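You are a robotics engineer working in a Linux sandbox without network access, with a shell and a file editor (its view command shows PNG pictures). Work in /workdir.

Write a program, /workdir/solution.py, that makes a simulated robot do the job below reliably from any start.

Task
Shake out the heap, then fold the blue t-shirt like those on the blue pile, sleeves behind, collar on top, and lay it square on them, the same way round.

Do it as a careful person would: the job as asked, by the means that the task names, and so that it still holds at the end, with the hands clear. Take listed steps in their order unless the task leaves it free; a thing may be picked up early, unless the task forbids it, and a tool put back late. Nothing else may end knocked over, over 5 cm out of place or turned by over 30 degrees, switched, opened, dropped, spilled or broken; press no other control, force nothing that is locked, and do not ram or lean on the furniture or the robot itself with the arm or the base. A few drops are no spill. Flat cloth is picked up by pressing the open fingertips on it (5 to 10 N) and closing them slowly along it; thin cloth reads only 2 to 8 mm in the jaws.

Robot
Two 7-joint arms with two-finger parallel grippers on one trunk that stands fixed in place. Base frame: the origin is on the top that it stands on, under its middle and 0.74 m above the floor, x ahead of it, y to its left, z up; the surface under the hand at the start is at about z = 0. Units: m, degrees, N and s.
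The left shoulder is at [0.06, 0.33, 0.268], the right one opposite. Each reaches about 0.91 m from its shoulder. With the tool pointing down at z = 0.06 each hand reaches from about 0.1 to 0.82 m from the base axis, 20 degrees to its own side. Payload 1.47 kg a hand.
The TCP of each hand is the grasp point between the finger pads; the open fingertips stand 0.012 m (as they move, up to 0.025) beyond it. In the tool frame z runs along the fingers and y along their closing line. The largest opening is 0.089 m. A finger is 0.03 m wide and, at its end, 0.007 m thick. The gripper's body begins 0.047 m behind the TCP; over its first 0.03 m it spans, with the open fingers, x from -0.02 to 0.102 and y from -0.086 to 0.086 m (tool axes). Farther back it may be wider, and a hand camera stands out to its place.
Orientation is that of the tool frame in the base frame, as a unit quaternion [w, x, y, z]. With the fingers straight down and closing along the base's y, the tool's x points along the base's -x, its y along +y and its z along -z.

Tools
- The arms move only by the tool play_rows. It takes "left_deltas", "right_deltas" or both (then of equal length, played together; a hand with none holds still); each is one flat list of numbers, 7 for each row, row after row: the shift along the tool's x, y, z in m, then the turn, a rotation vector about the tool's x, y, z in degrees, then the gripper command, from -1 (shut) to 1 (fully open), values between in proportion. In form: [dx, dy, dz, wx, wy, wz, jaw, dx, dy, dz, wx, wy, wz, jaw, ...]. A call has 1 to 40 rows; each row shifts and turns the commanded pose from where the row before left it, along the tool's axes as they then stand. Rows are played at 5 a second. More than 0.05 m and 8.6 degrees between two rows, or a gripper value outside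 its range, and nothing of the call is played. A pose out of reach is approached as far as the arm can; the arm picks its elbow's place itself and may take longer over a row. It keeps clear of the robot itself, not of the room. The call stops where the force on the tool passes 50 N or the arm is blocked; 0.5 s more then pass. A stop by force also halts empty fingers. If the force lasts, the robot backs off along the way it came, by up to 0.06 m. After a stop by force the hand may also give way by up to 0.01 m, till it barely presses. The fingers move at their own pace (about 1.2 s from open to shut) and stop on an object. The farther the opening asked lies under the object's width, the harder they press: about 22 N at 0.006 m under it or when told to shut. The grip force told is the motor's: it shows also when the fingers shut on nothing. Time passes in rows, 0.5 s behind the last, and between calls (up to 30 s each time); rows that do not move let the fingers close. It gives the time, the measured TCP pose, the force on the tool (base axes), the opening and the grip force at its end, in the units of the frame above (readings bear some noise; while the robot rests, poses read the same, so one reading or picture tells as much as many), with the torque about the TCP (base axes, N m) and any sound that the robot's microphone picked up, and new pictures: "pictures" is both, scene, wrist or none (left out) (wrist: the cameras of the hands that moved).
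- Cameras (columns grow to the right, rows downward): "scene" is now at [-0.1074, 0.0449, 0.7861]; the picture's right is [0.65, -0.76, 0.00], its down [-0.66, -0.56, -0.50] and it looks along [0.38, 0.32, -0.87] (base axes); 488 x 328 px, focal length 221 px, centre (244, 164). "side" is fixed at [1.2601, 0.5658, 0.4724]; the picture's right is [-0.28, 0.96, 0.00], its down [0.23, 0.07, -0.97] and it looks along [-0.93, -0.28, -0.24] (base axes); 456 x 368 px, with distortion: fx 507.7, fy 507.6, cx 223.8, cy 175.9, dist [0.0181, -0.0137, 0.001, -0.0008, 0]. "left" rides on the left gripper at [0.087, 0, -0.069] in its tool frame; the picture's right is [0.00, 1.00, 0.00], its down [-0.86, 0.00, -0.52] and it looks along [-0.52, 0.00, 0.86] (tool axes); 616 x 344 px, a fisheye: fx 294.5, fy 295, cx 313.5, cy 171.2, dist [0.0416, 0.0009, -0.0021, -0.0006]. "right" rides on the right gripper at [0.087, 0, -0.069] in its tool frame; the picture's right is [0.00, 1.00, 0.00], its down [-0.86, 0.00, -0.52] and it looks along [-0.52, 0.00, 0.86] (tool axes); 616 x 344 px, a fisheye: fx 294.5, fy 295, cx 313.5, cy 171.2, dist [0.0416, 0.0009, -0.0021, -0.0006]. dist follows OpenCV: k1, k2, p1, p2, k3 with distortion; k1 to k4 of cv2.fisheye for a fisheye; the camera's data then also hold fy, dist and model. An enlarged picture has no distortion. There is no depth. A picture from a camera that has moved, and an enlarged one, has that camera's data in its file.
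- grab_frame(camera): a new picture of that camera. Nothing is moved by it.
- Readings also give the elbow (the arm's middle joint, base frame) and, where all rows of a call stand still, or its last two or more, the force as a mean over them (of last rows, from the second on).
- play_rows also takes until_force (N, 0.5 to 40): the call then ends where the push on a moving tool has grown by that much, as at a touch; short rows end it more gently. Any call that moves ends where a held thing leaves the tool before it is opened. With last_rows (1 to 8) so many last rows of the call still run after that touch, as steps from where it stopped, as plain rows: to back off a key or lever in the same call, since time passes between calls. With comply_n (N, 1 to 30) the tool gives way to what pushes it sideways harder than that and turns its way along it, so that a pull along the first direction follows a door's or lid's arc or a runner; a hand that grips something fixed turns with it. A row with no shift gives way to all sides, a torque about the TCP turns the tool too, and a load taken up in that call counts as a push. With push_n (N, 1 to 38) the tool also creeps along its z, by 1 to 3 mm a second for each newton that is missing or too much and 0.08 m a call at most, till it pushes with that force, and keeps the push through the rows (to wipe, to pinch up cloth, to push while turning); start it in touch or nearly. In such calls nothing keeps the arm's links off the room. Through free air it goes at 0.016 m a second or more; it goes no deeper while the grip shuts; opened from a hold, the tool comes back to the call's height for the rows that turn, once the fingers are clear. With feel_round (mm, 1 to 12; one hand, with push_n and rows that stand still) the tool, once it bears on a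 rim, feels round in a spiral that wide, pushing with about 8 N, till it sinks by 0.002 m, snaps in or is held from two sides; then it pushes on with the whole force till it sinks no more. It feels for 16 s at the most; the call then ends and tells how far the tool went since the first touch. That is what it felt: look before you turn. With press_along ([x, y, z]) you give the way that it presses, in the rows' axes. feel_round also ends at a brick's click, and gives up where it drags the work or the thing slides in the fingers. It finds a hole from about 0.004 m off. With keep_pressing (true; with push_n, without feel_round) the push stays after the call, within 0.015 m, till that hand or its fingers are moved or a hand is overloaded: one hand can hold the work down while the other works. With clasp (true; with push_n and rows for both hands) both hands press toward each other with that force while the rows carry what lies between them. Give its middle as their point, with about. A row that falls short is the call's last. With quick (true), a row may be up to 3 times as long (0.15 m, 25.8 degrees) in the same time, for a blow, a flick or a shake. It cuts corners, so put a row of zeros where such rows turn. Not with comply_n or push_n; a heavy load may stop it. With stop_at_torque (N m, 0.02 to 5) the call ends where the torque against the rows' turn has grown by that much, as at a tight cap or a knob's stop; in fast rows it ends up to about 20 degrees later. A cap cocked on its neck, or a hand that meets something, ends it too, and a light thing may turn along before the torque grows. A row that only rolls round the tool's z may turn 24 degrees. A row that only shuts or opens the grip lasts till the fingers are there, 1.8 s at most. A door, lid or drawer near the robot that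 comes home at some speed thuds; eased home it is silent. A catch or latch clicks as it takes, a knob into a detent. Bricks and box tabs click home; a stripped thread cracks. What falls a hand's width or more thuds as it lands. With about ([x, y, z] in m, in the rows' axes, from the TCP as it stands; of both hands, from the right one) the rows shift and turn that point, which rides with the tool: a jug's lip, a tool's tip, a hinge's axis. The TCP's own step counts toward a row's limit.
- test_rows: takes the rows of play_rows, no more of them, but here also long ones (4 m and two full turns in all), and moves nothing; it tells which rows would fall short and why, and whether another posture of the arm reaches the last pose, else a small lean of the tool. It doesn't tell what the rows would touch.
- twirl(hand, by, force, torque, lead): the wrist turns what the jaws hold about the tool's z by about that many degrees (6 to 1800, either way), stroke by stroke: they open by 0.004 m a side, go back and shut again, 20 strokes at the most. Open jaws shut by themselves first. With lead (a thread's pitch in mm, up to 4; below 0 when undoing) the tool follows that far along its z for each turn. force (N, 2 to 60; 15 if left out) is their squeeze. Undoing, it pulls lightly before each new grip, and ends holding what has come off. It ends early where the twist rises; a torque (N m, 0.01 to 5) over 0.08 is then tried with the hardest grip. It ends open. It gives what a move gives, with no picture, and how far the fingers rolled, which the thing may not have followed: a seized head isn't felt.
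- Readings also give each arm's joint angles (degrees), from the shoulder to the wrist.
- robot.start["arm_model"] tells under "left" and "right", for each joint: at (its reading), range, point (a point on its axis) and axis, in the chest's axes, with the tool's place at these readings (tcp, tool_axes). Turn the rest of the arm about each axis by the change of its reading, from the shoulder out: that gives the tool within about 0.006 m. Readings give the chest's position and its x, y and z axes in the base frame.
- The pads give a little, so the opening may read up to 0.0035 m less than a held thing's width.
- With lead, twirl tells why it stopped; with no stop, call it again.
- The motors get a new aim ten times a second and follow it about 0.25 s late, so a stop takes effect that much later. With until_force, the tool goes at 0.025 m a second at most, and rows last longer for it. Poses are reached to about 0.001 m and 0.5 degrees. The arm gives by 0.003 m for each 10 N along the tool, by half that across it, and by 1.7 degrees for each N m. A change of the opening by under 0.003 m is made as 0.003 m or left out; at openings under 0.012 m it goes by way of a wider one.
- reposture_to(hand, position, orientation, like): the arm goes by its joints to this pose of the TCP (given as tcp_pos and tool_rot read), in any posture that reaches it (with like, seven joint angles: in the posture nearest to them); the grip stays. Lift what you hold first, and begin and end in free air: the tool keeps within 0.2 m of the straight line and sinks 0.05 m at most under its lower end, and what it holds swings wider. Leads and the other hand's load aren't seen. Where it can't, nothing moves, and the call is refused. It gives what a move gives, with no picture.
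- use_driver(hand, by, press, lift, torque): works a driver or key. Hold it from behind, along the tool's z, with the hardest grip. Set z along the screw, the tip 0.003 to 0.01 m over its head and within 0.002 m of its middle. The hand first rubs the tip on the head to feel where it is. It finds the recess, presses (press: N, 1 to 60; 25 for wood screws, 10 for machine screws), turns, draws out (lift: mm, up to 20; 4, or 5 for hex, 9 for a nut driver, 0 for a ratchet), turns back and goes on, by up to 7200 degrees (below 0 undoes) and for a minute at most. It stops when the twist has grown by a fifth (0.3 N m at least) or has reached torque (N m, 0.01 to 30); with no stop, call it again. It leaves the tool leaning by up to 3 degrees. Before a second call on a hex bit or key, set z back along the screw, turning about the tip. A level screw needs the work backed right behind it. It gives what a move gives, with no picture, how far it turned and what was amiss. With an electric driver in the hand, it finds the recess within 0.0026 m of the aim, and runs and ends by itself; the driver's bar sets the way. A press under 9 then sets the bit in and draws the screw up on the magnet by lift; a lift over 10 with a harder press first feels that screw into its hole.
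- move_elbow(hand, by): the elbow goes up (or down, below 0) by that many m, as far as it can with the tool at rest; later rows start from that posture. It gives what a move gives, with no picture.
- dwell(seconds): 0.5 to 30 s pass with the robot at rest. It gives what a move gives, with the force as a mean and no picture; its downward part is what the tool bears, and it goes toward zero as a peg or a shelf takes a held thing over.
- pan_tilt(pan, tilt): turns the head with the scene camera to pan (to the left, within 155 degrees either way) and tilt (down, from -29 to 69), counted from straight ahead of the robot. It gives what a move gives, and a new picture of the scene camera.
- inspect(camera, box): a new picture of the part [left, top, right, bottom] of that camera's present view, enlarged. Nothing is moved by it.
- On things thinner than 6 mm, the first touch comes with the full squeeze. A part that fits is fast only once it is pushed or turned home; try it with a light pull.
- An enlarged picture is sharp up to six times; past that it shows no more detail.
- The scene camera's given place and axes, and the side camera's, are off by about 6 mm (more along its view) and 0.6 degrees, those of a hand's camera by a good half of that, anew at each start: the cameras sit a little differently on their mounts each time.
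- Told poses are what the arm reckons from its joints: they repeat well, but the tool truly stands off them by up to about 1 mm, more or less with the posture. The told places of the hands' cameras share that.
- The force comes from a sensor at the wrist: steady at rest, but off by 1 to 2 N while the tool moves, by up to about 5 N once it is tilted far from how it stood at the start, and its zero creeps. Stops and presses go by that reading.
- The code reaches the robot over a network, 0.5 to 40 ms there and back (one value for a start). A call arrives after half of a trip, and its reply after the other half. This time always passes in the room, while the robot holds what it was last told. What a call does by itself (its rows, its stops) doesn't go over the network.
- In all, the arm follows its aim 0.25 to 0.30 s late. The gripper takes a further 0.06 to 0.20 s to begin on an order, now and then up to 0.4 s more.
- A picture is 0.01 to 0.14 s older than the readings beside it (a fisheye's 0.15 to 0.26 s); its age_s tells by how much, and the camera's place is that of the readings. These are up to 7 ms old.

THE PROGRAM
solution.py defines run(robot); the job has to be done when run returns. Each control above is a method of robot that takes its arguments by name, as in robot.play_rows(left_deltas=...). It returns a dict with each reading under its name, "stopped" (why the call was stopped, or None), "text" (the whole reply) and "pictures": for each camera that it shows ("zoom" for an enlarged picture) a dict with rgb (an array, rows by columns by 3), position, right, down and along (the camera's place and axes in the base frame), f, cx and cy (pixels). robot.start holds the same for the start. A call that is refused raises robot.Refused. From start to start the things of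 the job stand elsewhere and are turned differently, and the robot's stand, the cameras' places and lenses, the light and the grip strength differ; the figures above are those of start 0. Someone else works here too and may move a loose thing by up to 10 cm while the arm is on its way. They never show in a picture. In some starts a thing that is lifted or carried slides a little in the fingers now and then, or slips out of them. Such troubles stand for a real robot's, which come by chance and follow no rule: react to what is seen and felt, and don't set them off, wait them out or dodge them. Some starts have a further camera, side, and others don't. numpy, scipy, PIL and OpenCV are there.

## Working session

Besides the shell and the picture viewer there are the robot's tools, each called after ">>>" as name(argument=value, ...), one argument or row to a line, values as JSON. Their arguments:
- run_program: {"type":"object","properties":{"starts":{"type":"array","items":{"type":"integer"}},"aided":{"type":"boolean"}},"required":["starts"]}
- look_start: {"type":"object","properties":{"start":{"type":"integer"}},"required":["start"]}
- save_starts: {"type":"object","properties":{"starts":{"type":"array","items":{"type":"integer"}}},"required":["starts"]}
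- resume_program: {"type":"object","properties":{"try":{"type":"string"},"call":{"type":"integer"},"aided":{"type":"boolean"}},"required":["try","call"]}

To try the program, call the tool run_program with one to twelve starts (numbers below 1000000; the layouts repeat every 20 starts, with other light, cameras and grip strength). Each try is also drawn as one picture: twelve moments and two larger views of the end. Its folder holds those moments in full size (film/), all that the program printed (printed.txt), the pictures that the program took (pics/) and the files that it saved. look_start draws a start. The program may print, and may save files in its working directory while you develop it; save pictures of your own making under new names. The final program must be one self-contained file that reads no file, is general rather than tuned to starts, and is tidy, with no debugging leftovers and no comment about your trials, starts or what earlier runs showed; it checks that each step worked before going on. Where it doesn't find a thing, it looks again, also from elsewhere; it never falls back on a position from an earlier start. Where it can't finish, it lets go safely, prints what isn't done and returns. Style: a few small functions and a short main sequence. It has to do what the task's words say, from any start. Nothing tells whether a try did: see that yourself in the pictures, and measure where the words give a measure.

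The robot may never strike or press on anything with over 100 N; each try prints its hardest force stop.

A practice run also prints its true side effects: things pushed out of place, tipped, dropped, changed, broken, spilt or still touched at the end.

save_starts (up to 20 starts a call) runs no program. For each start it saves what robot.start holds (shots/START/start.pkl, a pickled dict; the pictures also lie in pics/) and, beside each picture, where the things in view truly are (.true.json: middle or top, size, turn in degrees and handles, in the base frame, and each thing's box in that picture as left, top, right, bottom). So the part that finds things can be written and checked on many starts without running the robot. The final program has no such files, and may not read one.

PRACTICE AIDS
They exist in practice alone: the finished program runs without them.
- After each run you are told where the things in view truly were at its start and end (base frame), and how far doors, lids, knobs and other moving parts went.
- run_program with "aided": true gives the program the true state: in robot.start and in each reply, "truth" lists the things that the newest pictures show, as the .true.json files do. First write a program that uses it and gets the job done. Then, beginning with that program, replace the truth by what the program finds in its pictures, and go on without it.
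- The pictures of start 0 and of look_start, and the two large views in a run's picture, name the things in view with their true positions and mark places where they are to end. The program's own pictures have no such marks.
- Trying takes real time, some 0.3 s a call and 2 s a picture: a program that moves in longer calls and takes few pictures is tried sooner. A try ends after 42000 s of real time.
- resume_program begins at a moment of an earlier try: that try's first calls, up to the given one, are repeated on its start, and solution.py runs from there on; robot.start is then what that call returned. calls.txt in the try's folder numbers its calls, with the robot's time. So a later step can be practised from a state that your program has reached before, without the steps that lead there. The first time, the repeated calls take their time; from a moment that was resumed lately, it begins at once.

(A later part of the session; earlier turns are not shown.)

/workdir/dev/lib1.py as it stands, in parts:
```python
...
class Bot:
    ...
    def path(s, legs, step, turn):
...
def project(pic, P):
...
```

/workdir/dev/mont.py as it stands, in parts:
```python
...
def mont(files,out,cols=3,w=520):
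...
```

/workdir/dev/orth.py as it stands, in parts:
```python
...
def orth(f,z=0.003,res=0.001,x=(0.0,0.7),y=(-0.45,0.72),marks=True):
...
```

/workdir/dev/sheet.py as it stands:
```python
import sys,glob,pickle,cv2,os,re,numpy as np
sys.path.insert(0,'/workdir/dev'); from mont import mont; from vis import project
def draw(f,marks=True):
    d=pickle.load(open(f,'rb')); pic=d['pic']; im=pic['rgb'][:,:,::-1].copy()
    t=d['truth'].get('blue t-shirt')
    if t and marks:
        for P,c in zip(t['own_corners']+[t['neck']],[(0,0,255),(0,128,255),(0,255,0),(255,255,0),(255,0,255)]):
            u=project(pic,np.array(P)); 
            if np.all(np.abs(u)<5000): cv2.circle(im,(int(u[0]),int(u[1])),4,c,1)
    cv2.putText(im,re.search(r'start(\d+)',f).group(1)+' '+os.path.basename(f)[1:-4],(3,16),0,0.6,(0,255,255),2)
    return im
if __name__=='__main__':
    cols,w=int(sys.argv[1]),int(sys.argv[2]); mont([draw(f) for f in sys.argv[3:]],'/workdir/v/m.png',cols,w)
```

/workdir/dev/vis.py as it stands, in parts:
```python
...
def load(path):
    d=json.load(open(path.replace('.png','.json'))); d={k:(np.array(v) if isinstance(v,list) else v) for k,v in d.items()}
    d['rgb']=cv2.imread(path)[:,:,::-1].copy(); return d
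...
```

View /workdir/v/m.png

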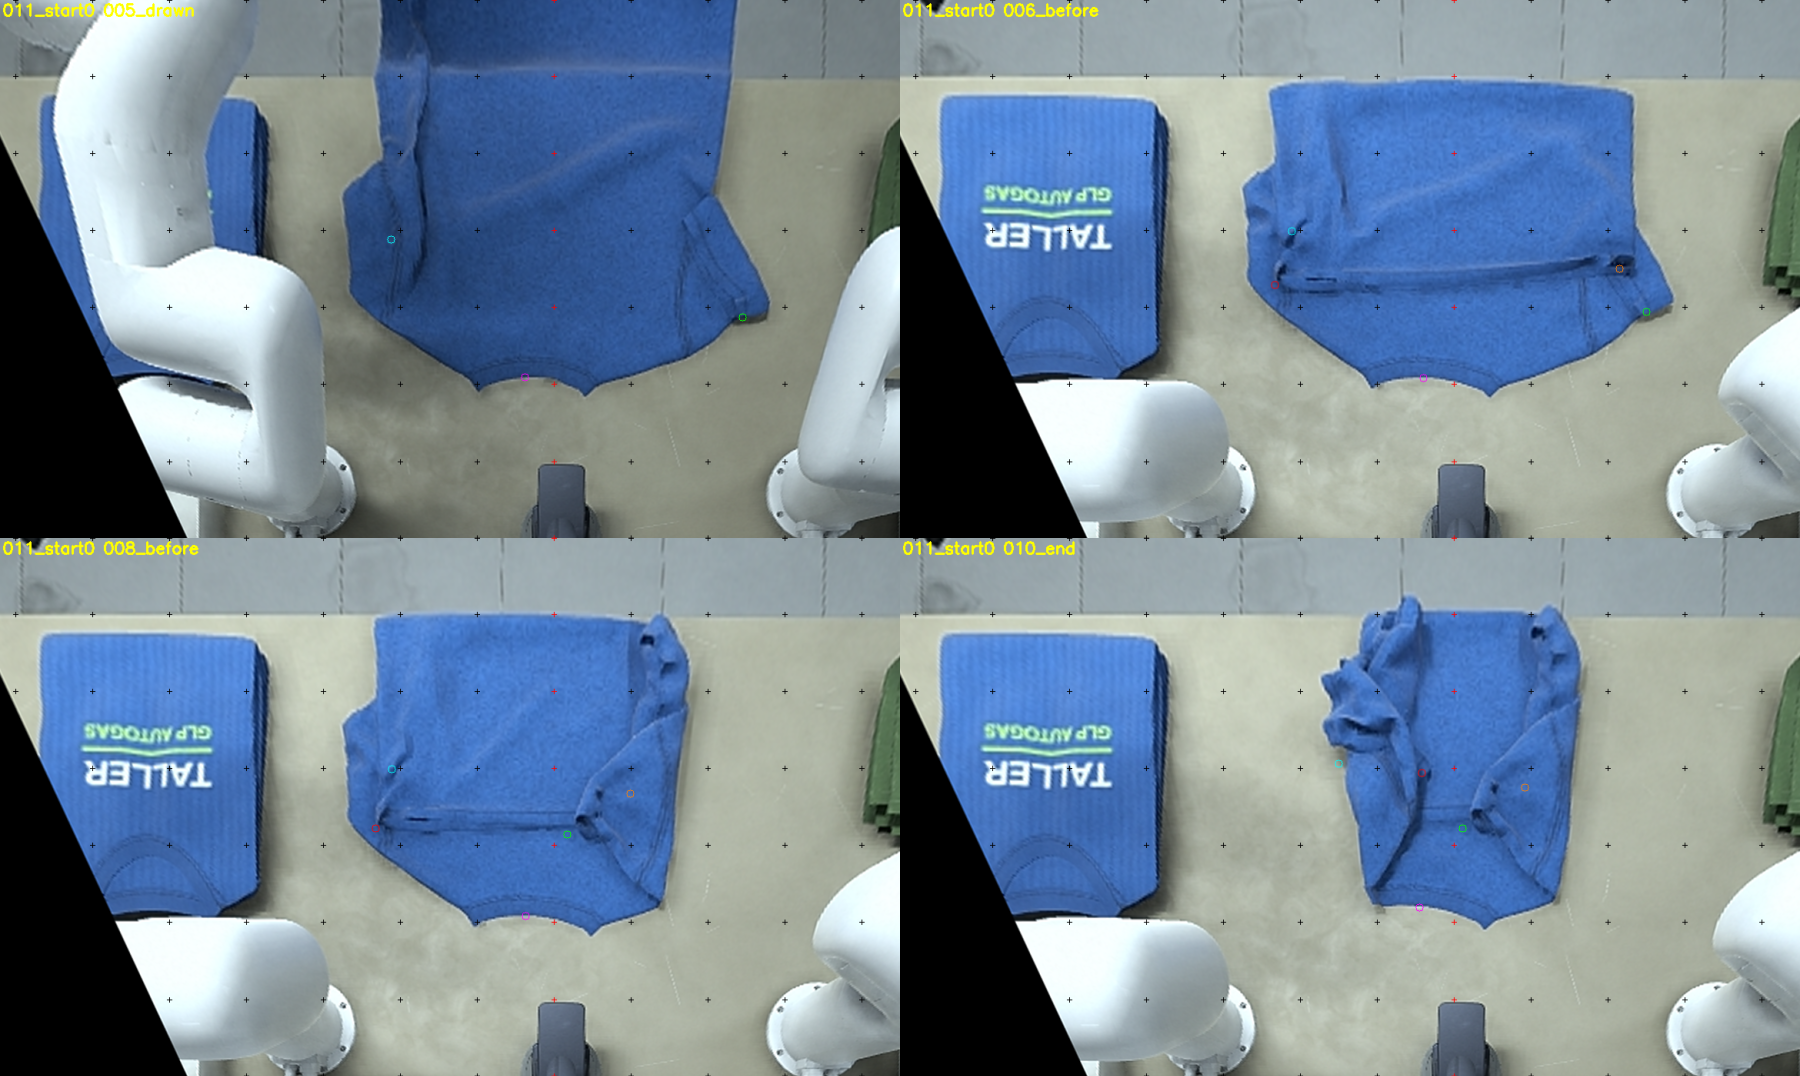

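```bash
cd /workdir && for s in 0 1 10 12 2 20 21 3 30 32 5 7; do echo $s: $(ls runs/007_start$s | grep pkl | sed 's/.pkl//' | tr '\n' ' '); done; python dev/orth.py 3 640 $(for s in 12 20 7 21 30 5; do ls runs/007_start$s/*free.pkl | head -1; done)
```

```text
0: s001_heap s002_hang s003_tip s004_spread s005_flap s006_released s007_spread
1: s001_heap s002_hang s003_tip s004_spread s005_flap s006_released s007_spread
10: s001_heap s002_hang s003_tip s004_spread s005_flap s006_released s007_spread
12: s001_heap s002_hang s003_tip s004_spread s005_flap s006_released s007_spread s008_over s009_dragged s010_free s011_free s012_above
2: s001_heap s002_hang s003_tip s004_hang s005_tip s006_spread s007_hang s008_tip s009_spread s010_hang s011_tip s012_spread s013_flap s014_released s015_spread
20: s001_heap s002_hang s003_tip s004_spread s005_flap s006_released s007_spread s008_over s009_dragged s010_free s011_free s012_above
21: s001_heap s002_hang s003_tip s004_spread s005_flap s006_released s007_spread s008_over s009_dragged s010_free s011_free s012_above
3: s001_heap s002_hang s003_tip s004_hang s005_tip s006_hang s007_tip s008_hang s009_tip s010_spread s011_flap s012_released s013_spread s014_flung s015_laid s016_free s017_free s018_above
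30: s001_heap s002_hang s003_tip s004_spread s005_flap s006_released s007_spread s008_over s009_dragged s010_free s011_free s012_above
32: s001_heap s002_hang s003_tip s004_spread s005_flap s006_released s007_spread s008_flung s009_laid s010_free s011_free s012_above
5: s001_heap s002_hang s003_tip s004_hang s005_tip s006_spread s007_flap s008_released s009_spread s010_over s011_dragged s012_free s013_free s014_above
7: s001_heap s002_hang s003_tip s004_spread s005_hang s006_tip s007_spread s008_flap s009_released s010_spread s011_over s012_dragged s013_free s014_free s015_above
```

View /workdir/v/m.png

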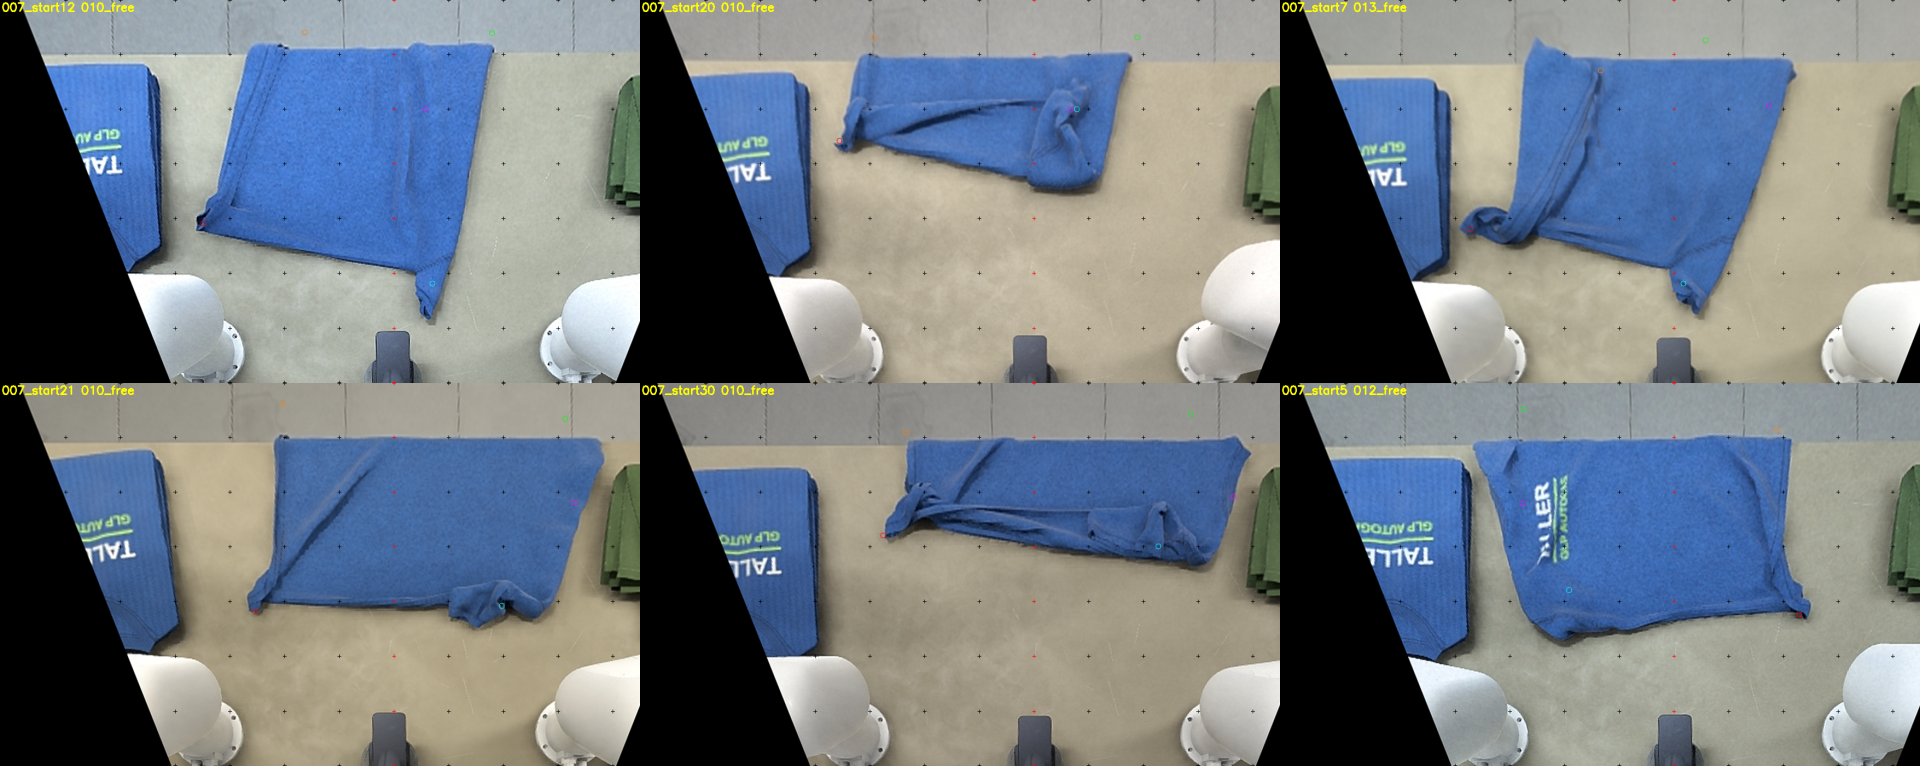

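```bash
cd /workdir && cat > /tmp/a.py <<'E'
import sys,glob; sys.path.insert(0,'/workdir/dev')
from orth import *
g=lambda r,k:glob.glob(f'/workdir/runs/{r}/s{k:03d}*')[0]
ims=[orth(g('012_start1',3),res=0.0004,x=(0.2,0.44),y=(-0.3,-0.06),marks=False),orth(g('012_start1',5),res=0.0004,x=(0.25,0.49),y=(-0.33,-0.09),marks=False),orth(g('012_start1',7),res=0.0004,x=(0.25,0.49),y=(-0.3,-0.06),marks=False),
orth(g('011_start0',6),res=0.0004,x=(0.24,0.48),y=(-0.3,-0.06),marks=False),orth(g('011_start0',6),res=0.0004,x=(0.24,0.48),y=(0.06,0.3),marks=False),orth(g('011_start0',8),res=0.0004,x=(0.38,0.62),y=(-0.24,0.0),marks=False)]
mont(ims,'/workdir/v/m.png',3,500)
E
python /tmp/a.py; grep -A2 pinched runs/007_start1/log.txt | cut -c1-120;  grep -A2 pinched runs/007_start0/log.txt | cut -c1-120; cat runs/012_start1/calls.txt | cut -c1-150 | sed -n 1,60p
```

```text
[pinched] t=15.0 wall=139 
    left p=[0.4004, 0.4702, 0.3498] w=0.0887 F=[-0.3, 0.3, 0.1] q=[-18, -21, -4, 118, -1, 83, -51] 
    right p=[0.2946, 0.0802, 0.0273] w=0.0072 F=[0.8, -0.4, 5.6] q=[19, 27, 41, 127, -30, 36, 14]
--
[pinched] t=29.9 wall=581 
    left p=[0.3532, 0.1878, 0.0265] w=0.0049 F=[-1.1, 0.9, 5.7] q=[8, -1, 18, 159, 0, 22, -71] 
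    right p=[0.3994, -0.2796, 0.3732] w=0.0068 F=[-0.1, 0.1, -0.8] q=[-18, -28, 19, 117, 9, 89, -20]
--
[pinched] t=51.1 wall=1229 
    left p=[0.2986, 0.1148, 0.0269] w=0.0065 F=[-0.9, -0.7, 7.5] q=[6, -2, 37, 160, 3, 22, -1] 
    right p=[0.5801, -0.342, 0.0994] w=0.0068 F=[0.2, 0.5, -0.3] q=[-13, 19, 12, 115, -6, 46, -43]
[pinched] t=17.5 wall=192 
    left p=[0.4, 0.4697, 0.3501] w=0.0888 F=[0.1, 0.2, -0.1] q=[-19, -21, -3, 118, -1, 83, -51] 
    right p=[0.2869, 0.0652, 0.0266] w=0.0064 F=[-0.8, 0.0, 4.5] q=[16, 25, 43, 131, -31, 34, 20]
--
[pinched] t=30.1 wall=529 
    left p=[0.3324, 0.2347, 0.0256] w=0.0048 F=[0.5, -0.7, 2.8] q=[2, -7, 19, 166, 6, 21, -58] 
    right p=[0.3974, -0.2789, 0.3885] w=0.0048 F=[-0.2, 0.3, -0.8] q=[-21, -28, 21, 114, 10, 92, -22]
--
[pinched] t=48.7 wall=1019 
    left p=[0.2922, 0.1413, 0.027] w=0.0068 F=[0.2, -0.9, 6.2] q=[9, -6, 32, 164, 8, 21, 5] 
    right p=[0.5815, -0.3521, 0.1006] w=0.0048 F=[-0.4, 0.3, -0.3] q=[-16, 20, 14, 115, -6, 46, -44]
1 4.8 s reposture_to
2 7.3 s reposture_to
3 8.8 s pan_tilt
4 8.8 s inspect
5 11.8 s play_rows
6 15.0 s play_rows
7 18.4 s play_rows
8 18.4 s grab_frame
9 21.7 s play_rows
10 21.7 s inspect
11 24.1 s play_rows
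12 29.9 s play_rows
13 32.4 s play_rows
14 35.3 s play_rows
15 36.0 s play_rows
16 36.0 s grab_frame
17 39.2 s play_rows
18 39.2 s inspect
19 42.9 s play_rows
20 42.9 s inspect
21 45.3 s play_rows
22 51.1 s play_rows
23 53.6 s play_rows
24 56.0 s play_rows
25 56.7 s play_rows
26 56.7 s grab_frame
27 56.8 s grab_frame
28 61.5 s play_rows
29 61.5 s inspect
30 63.1 s play_rows
31 64.1 s play_rows
32 65.4 s play_rows
33 65.5 s inspect
34 67.9 s play_rows
35 70.5 s play_rows
36 73.4 s play_rows
37 77.0 s play_rows
38 77.0 s grab_frame
39 83.2 s play_rows
40 83.2 s inspect
41 87.2 s play_rows
42 90.0 s play_rows
43 91.1 s play_rows
44 92.5 s play_rows
45 92.5 s inspect
46 94.7 s play_rows
47 97.7 s play_rows
48 99.1 s play_rows
49 101.4 s play_rows
50 102.1 s play_rows
51 102.2 s inspect
52 103.8 s play_rows
53 104.8 s play_rows
54 105.9 s play_rows
55 107.7 s play_rows
56 109.1 s play_rows
57 110.1 s play_rows
58 112.0 s play_rows
59 112.0 s inspect
60 114.6 s play_rows
```

View /workdir/v/m.png

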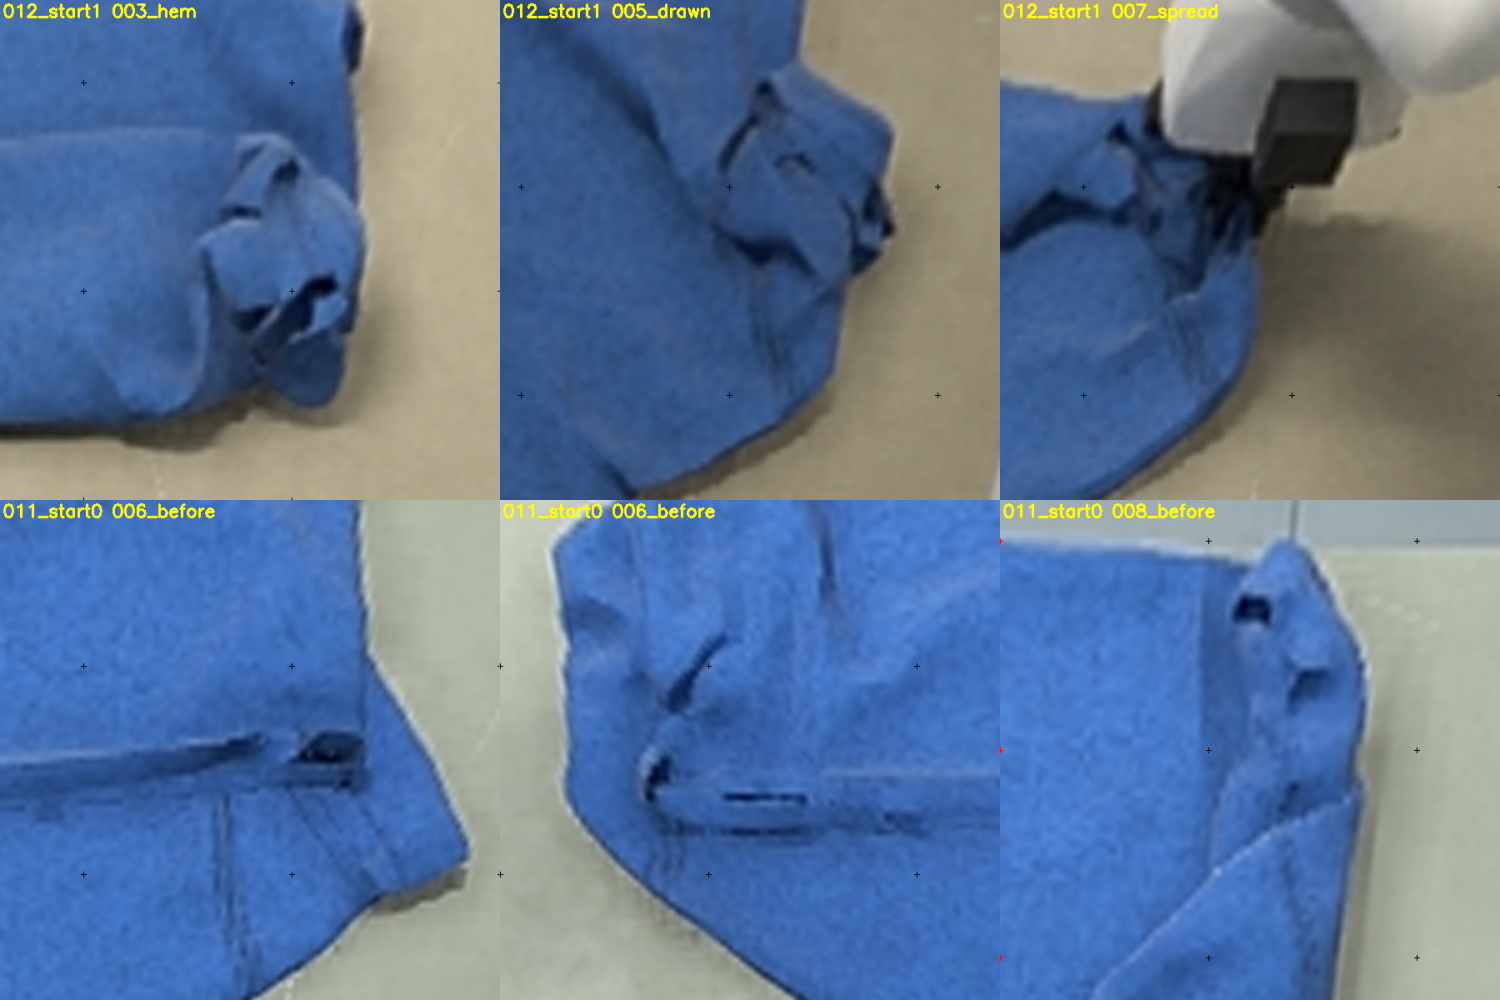

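```bash
cd /workdir && cat > dev/walls.py <<'E'
import sys,pickle,cv2,re,os,numpy as np
sys.path.insert(0,'/workdir/dev'); from mont import mont; from vis import project
def wall(f,res=0.002):
    d=pickle.load(open(f,'rb')); pic=d['pic']; L=d['last']; P={h:np.array(L[h+'_tcp_pos']) for h in('left','right')}
    hi=max(P.values(),key=lambda p:p[2]); x=hi[0]+0.02
    Z,Y=np.meshgrid(np.arange(0.85,0.0,-res),np.arange(0.45,-0.45,-res),indexing='ij')
    uv=project(pic,np.stack([np.full_like(Y,x),Y,Z],-1)).astype(np.float32)-0.5
    im=cv2.remap(np.ascontiguousarray(pic['rgb'][:,:,::-1]),uv[...,0],uv[...,1],cv2.INTER_LINEAR)
    px=lambda y,z:(int((0.45-y)/res),int((0.85-z)/res))
    t=d['truth'].get('blue t-shirt')
    if t:
        for Q,c in zip(t['own_corners']+[t['neck']],[(0,0,255),(0,128,255),(0,255,0),(255,255,0),(255,0,255)]): cv2.circle(im,px(Q[1],Q[2]),6,c,2)
    cv2.putText(im,re.search(r'(\d+_start\d+)',f).group(1).replace('start','')+' '+os.path.basename(f)[2:-4]+' %.2f'%(P['left']-P['right'])[1],(3,420),0,0.8,(0,255,255),2)
    return im
if __name__=='__main__':
    cols,w=int(sys.argv[1]),int(sys.argv[2]); mont([wall(f) for f in sys.argv[3:]],'/workdir/v/m.png',cols,w)
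E
python dev/walls.py 7 280 runs/007_start*/s*spread.pkl; grep -h "span\|^flap" runs/007_start*/log.txt | tr '\n' ' '
```

```text
span 0.764 flap 0.408 0.144 span 0.648 flap 0.448 -0.088 span 0.739 flap 0.42 0.108 span 0.633 flap 0.424 0.12 span 0.733 flap 0.392 0.128 span 0.641 flap 0.436 -0.144 span 0.765 flap 0.456 0.12 span 0.486 flap 0.648 -0.08 span 0.689 flap 0.44 0.124 span 0.707 flap 0.448 0.132 span 0.772 flap 0.416 0.12 span 0.642 flap 0.436 -0.088 span 0.787 flap 0.424 0.136 span 0.47 flap 0.652 -0.064 span 0.743 flap 0.432 0.128 span 0.516 flap 0.552 -0.152 span 0.771 flap 0.36 0.04 span 0.599 flap 0.616 0.088 span 0.783 flap 0.436 0.128 span 0.555 flap 0.556 -0.128 span 0.753 flap 0.436 0.072 span 0.615 flap 0.344 0.24 span 0.779 flap 0.412 -0.092 span 0.505 flap 0.552 0.16 span 0.704 flap 0.336 0.068 span 0.776 flap 0.38 0.172 span 0.464 flap 0.648 0.004 
```

View /workdir/v/m.png

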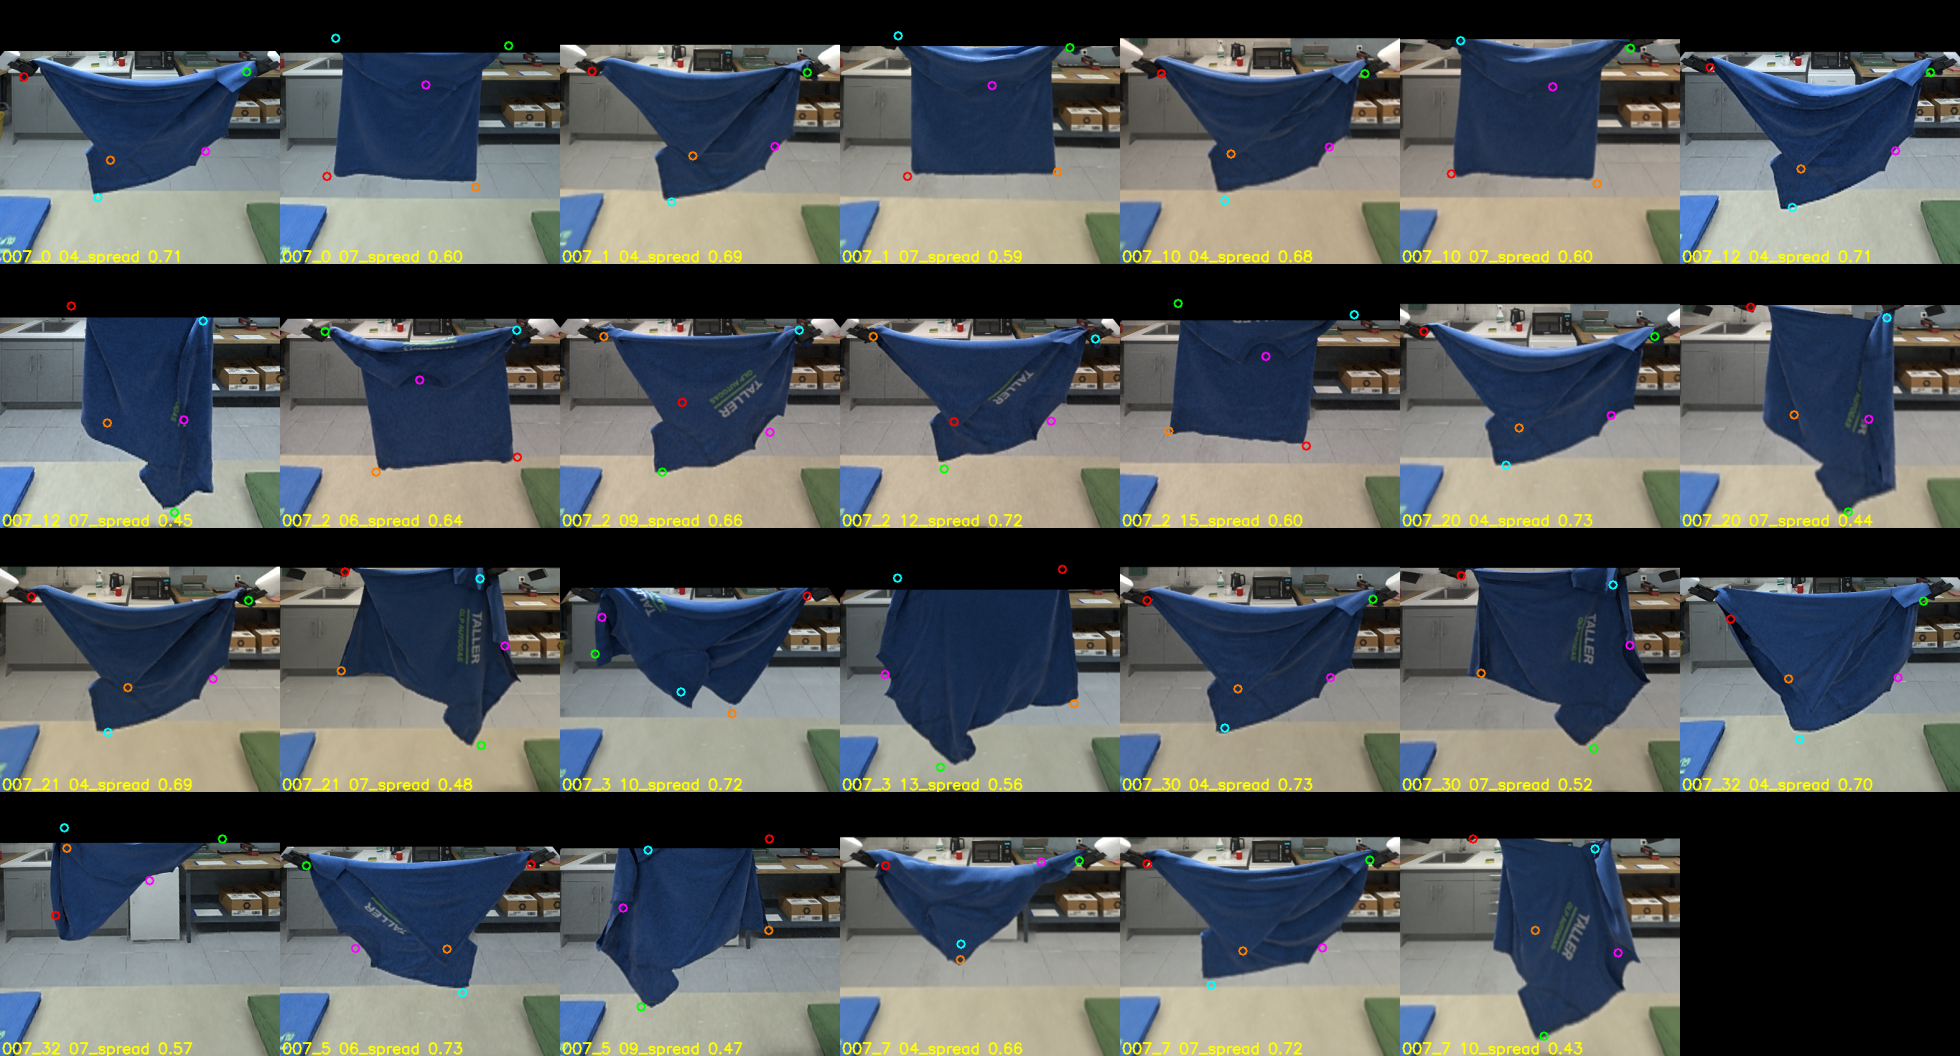

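```bash
cd /workdir && python dev/sheet.py 3 620 runs/010_start0/s*hemhold.pkl runs/011_start0/s*hemhold.pkl runs/012_start1/s*hemhold.pkl runs/010_start0/s*drawn.pkl runs/011_start0/s*drawn.pkl runs/012_start1/s*drawn.pkl; cat dev/kin.py; python - <<'E'
import pickle,glob
d=pickle.load(open(glob.glob('/workdir/runs/012_start1/s005*')[0],'rb'))
for k,v in d['truth'].items(): print(k,v)
print({k:v for k,v in d['pic'].items() if k!='rgb'}, d['pic']['rgb'].shape)
E
```

```text
import numpy as np, pickle
from scipy.spatial.transform import Rotation as Rot
from scipy.optimize import least_squares
S=pickle.load(open('/workdir/shots/0/start.pkl','rb'))
def fk(h,q,full=False):
    m=S['arm_model'][h]; R=np.eye(3); t=np.zeros(3); pts=[]; axs=[]
    for p,a,d in zip(np.array(m['point']),np.array(m['axis']),np.radians(np.array(q)-m['at'])):
        pts.append(R@p+t+[0,0,0.268]); axs.append(R@a)
        Q=Rot.from_rotvec(a/np.linalg.norm(a)*d).as_matrix()
        t=t+R@(p-Q@p); R=R@Q
    P=R@m['tcp']+t+[0,0,0.268]; T=R@np.array(m['tool_axes']).T
    return (P,T,np.array(pts),np.array(axs)) if full else (P,T)
if __name__=='__main__':
    np.set_printoptions(precision=4,suppress=True)
    for h in ('left','right'):
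        P,T,pts,axs=fk(h,np.zeros(7),True); print(h,P,'\n',T,'\n',pts,'\n',axs)
    print(fk('left',[-43.9, -58.7, 53.9, 144.5, 44.1, 82.9, 164.3],True))
    print(fk('right',[67.6, -73.3, -41.5, 99.4, -57.8, 131.4, -173.1],True))
blue t-shirt {'name': 'blue t-shirt', 'centre': [0.508, -0.016, 0.011], 'corners': [[0.281, 0.238, 0.007], [0.294, -0.245, 0.014], [0.802, -0.244, 0.099], [0.813, 0.228, 0.088]], 'top_z': 0.114, 'own_corners': [[0.813, 0.228, 0.088], [0.81, -0.234, 0.102], [0.375, -0.241, 0.001], [0.343, 0.206, 0.006]], 'lies_open': 0.83, 'neck': [0.219, -0.05, 0.002]}
folded blue t-shirt {'name': 'folded blue t-shirt', 'centre': [0.366, 0.526, 0.009], 'size': [0.286, 0.372, 0.02], 'yaw': 95.0, 'tilt': 0, 'foot_top_z': [-0.004, 0.022]}
folded green shorts {'name': 'folded green shorts', 'centre': [0.373, -0.549, 0.024], 'size': [0.317, 0.278, 0.016], 'yaw': 91.0, 'tilt': 0, 'foot_top_z': [0.016, 0.032]}
green shorts {'name': 'green shorts', 'centre': [0.395, -0.564, 0.04], 'corners': [[0.234, -0.696, 0.039], [0.51, -0.7, 0.04], [0.522, -0.416, 0.032], [0.338, -0.381, 0.031]], 'top_z': 0.055, 'own_corners': [[0.338, -0.381, 0.031], [0.323, -0.398, 0.042], [0.242, -0.512, 0.033], [0.243, -0.501, 0.043]], 'lies_open': 0.33, 'neck': [0.234, -0.692, 0.049]}
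{'position': array([-7.920e-02, -1.000e-04,  7.997e-01]), 'right': array([-8.e-04, -1.e+00,  0.e+00]), 'down': array([-7.656e-01,  6.000e-04, -6.433e-01]), 'along': array([ 6.433e-01, -5.000e-04, -7.656e-01]), 'f': 339.4, 'cx': 244.8, 'cy': 73.4, 'age_s': 0.104} (328, 488, 3)
```

View /workdir/v/m.png

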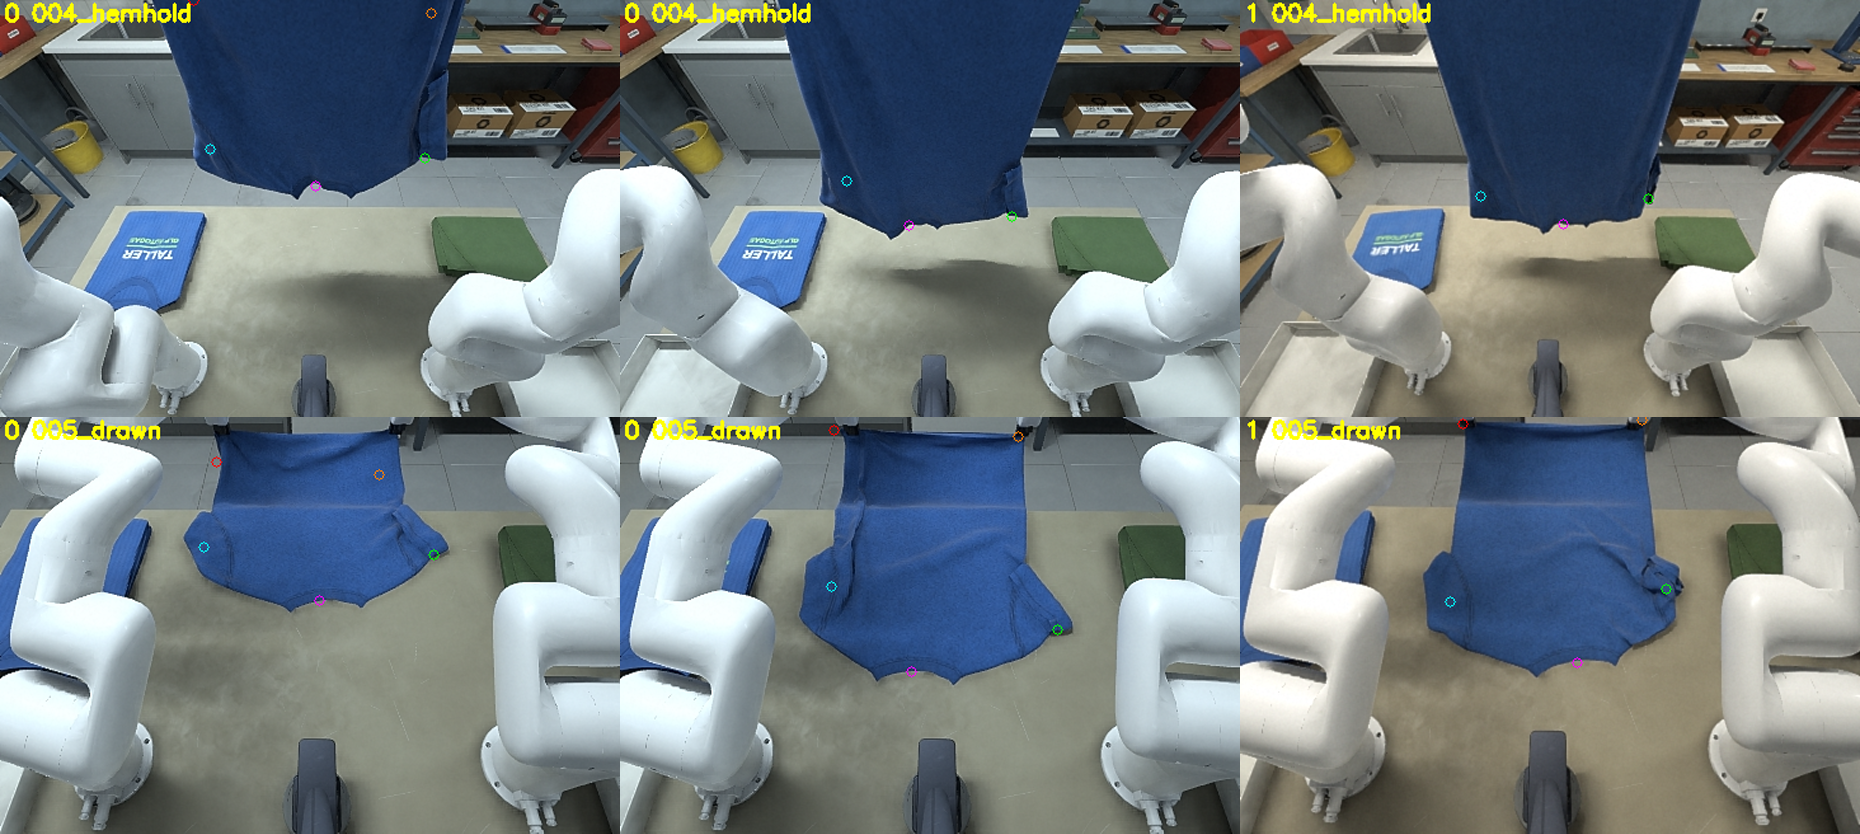

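```bash
cd /workdir && sed -n '/^def tip_pose/,$p' runs/010_start0/solution.py | grep -n -A22 "def pick_hem" | cut -c1-260; grep -v "snap" runs/010_start0/log.txt | cut -c1-170 | head -30; python - <<'E'
import pickle,glob
for r in ('010_start0','011_start0','012_start1'):
  for t in ('hemhold','drawn'):
    d=pickle.load(open(glob.glob(f'/workdir/runs/{r}/s*{t}.pkl')[0],'rb')); L=d['last']; print(r,t,L['left_tcp_pos'],L['right_tcp_pos'],d['truth']['blue t-shirt']['own_corners'],d['truth']['blue t-shirt']['neck'])
E
```

```text
39:def pick_hem(b):
40-    P = points(cloth(look(b, "hem"))); c = {h: P[np.argmax(P @ [1, 0.6 * SIDE[h]])] for h in HANDS}
41-    u = c["left"] - c["right"]; span = np.linalg.norm(u); u /= span; n = np.array([u[1], -u[0]]); a = np.degrees(np.arctan2(n[1], n[0])); log("hem", c["left"], c["right"], span)
42-    nip(b, {h: (c[h] - 0.014 * n - 0.018 * u * SIDE[h], a - 90 * SIDE[h]) for h in HANDS})
43-    return span / 2 - 0.018
44-
45-def hem_pose(x, z, half, y0, pitch=None):
46-    pitch = np.interp(z, [0.3, 0.8], [0, 70]) if pitch is None else pitch
47-    return {h: tip_pose(h, [x, y0 + half * SIDE[h], z], -90 * SIDE[h], pitch=pitch) for h in HANDS}
48-
49-def lay_out(b, half, y0, x_land):
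50-    P = lambda x, z: hem_pose(x, z, half, y0)
51-    b.fast({h: (b.pos(h) + [0, 0, 0.08],) for h in HANDS}, P(0.42, 0.4), P(0.40, 0.80))
52-    b.fast(P(0.40, 0.72), P(0.40, 0.80), P(0.40, 0.72), P(0.40, 0.80), dict(P(0.40, 0.80), n=3), step=0.1); b.snap("hemhold"); b.say("hemhold")
53-    b.fast(dict(P(x_land, 0.76), step=0.04), dict(P(x_land, 0.76), n=2), P(x_land + 0.04, 0.60), P(0.50, 0.38), P(0.66, 0.20), dict(P(0.78, 0.09), step=0.04), step=0.06)
54-    Q = points(cloth(look(b, "drawn"))); x_top = np.mean([Q[abs(Q[:, 1] - y0 - s * 0.075) < 0.025, 0].min() for s in (1, -1)]); log("top", x_top)
55-    x_hem = x_top + 0.125; x_fold = x_top + 0.36
56-    b.go(P(x_fold + 0.08, 0.17), P(x_fold - 0.02, 0.20), P(x_fold - 0.14, 0.12), P(x_hem + 0.02, 0.035), P(x_hem + 0.014, 0.006))
57-    let_go(b, HANDS); aside(b); return x_top
58-
59-def arc(b, ends, yaws, lift=0.8, n=8, z=0.012):
60-    p0 = {h: tip(b, h)[:2] for h in ends}; legs = []
61-    for a in np.linspace(0, np.pi, n + 1)[1:]:
variant 0
   slow: rows 1 took 2.4
hem [0.602, 0.276] [0.6, -0.196] 0.472
   slow: rows 2 took 5.8
[nipped] t=74.5 wall=206 
    left p=[0.5895, 0.2579, 0.0271] w=0.0024 F=[0.4, 0.2, 4.3] q=[26, 31, -20, 113, 16, 38, -94] 
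    right p=[0.5874, -0.1772, 0.0267] w=0.0052 F=[0.5, 0.2, 3.5] q=[-2, 33, 19, 109, -16, 40, -64]
   short right 0.006 [0.398, -0.222, 0.806] head pan, tilt: [0.1, 49.9]
[hemhold] t=80.3 wall=270 
    left p=[0.3972, 0.262, 0.8055] w=0.0024 F=[-0.5, 1.5, -0.8] q=[81, -14, -90, 52, 70, 108, -76] 
    right p=[0.3993, -0.222, 0.807] w=0.0028 F=[0.8, 0.1, -3.0] q=[-16, 3, -13, 50, 94, 118, -69]
top 0.35
   slow: rows 1 took 3.3
side 0.618 -0.29 [0.502, -0.31] [0.434, 0.901]
   short left 0.103 [0.549, -0.274, 0.035] head pan, tilt: [0.1, 49.9]
   short right 0.084 [0.508, -0.297, 0.032] head pan, tilt: [0.1, 49.9]
   stopped: stopped in row 1 (left hand): the arm was blocked (hand on the other arm); the commanded pose is now the measured one
ABORT stopped in row 1 (left hand): the arm was blocked (hand on the other arm); the commanded pose is now the measured one
[abort] t=99.5 wall=437 
    left p=[0.5573, -0.2097, 0.1152] w=0.054 F=[1.0, 3.7, -1.8] q=[47, 46, 5, 77, -30, 40, 59] 
    right p=[0.5106, -0.3226, 0.1107] w=0.0552 F=[-0.9, -3.5, 0.7] q=[-57, 11, 58, 131, -9, 44, 36]
010_start0 hemhold [0.3972, 0.262, 0.8055] [0.3993, -0.222, 0.807] [[0.442, 0.179, 0.675], [0.451, -0.194, 0.656], [0.354, -0.228, 0.439], [0.413, 0.219, 0.415]] [0.38, -0.013, 0.335]
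010_start0 drawn [0.7767, 0.2372, 0.1145] [0.7785, -0.1957, 0.1162] [[0.828, 0.271, -0.052], [0.808, -0.194, -0.083], [0.468, -0.271, 0.006], [0.49, 0.244, 0.001]] [0.356, -0.018, 0.002]
011_start0 hemhold [0.3974, 0.2353, 0.8064] [0.3982, -0.2358, 0.806] [[0.414, 0.228, 0.773], [0.402, -0.211, 0.79], [0.357, -0.206, 0.249], [0.438, 0.216, 0.292]] [0.384, 0.059, 0.178]
011_start0 drawn [0.7767, 0.214, 0.1132] [0.7742, -0.2129, 0.1127] [[0.786, 0.246, 0.098], [0.778, -0.222, 0.085], [0.287, -0.245, 0.013], [0.388, 0.212, 0.001]] [0.21, 0.037, 0.002]
012_start1 hemhold [0.3992, 0.2333, 0.8057] [0.3977, -0.2325, 0.8069] [[0.419, 0.216, 0.785], [0.415, -0.224, 0.787], [0.401, -0.275, 0.267], [0.408, 0.194, 0.274]] [0.385, -0.042, 0.172]
012_start1 drawn [0.7964, 0.2108, 0.1154] [0.7957, -0.2146, 0.1143] [[0.813, 0.228, 0.088], [0.81, -0.234, 0.102], [0.375, -0.241, 0.001], [0.343, 0.206, 0.006]] [0.219, -0.05, 0.002]
```

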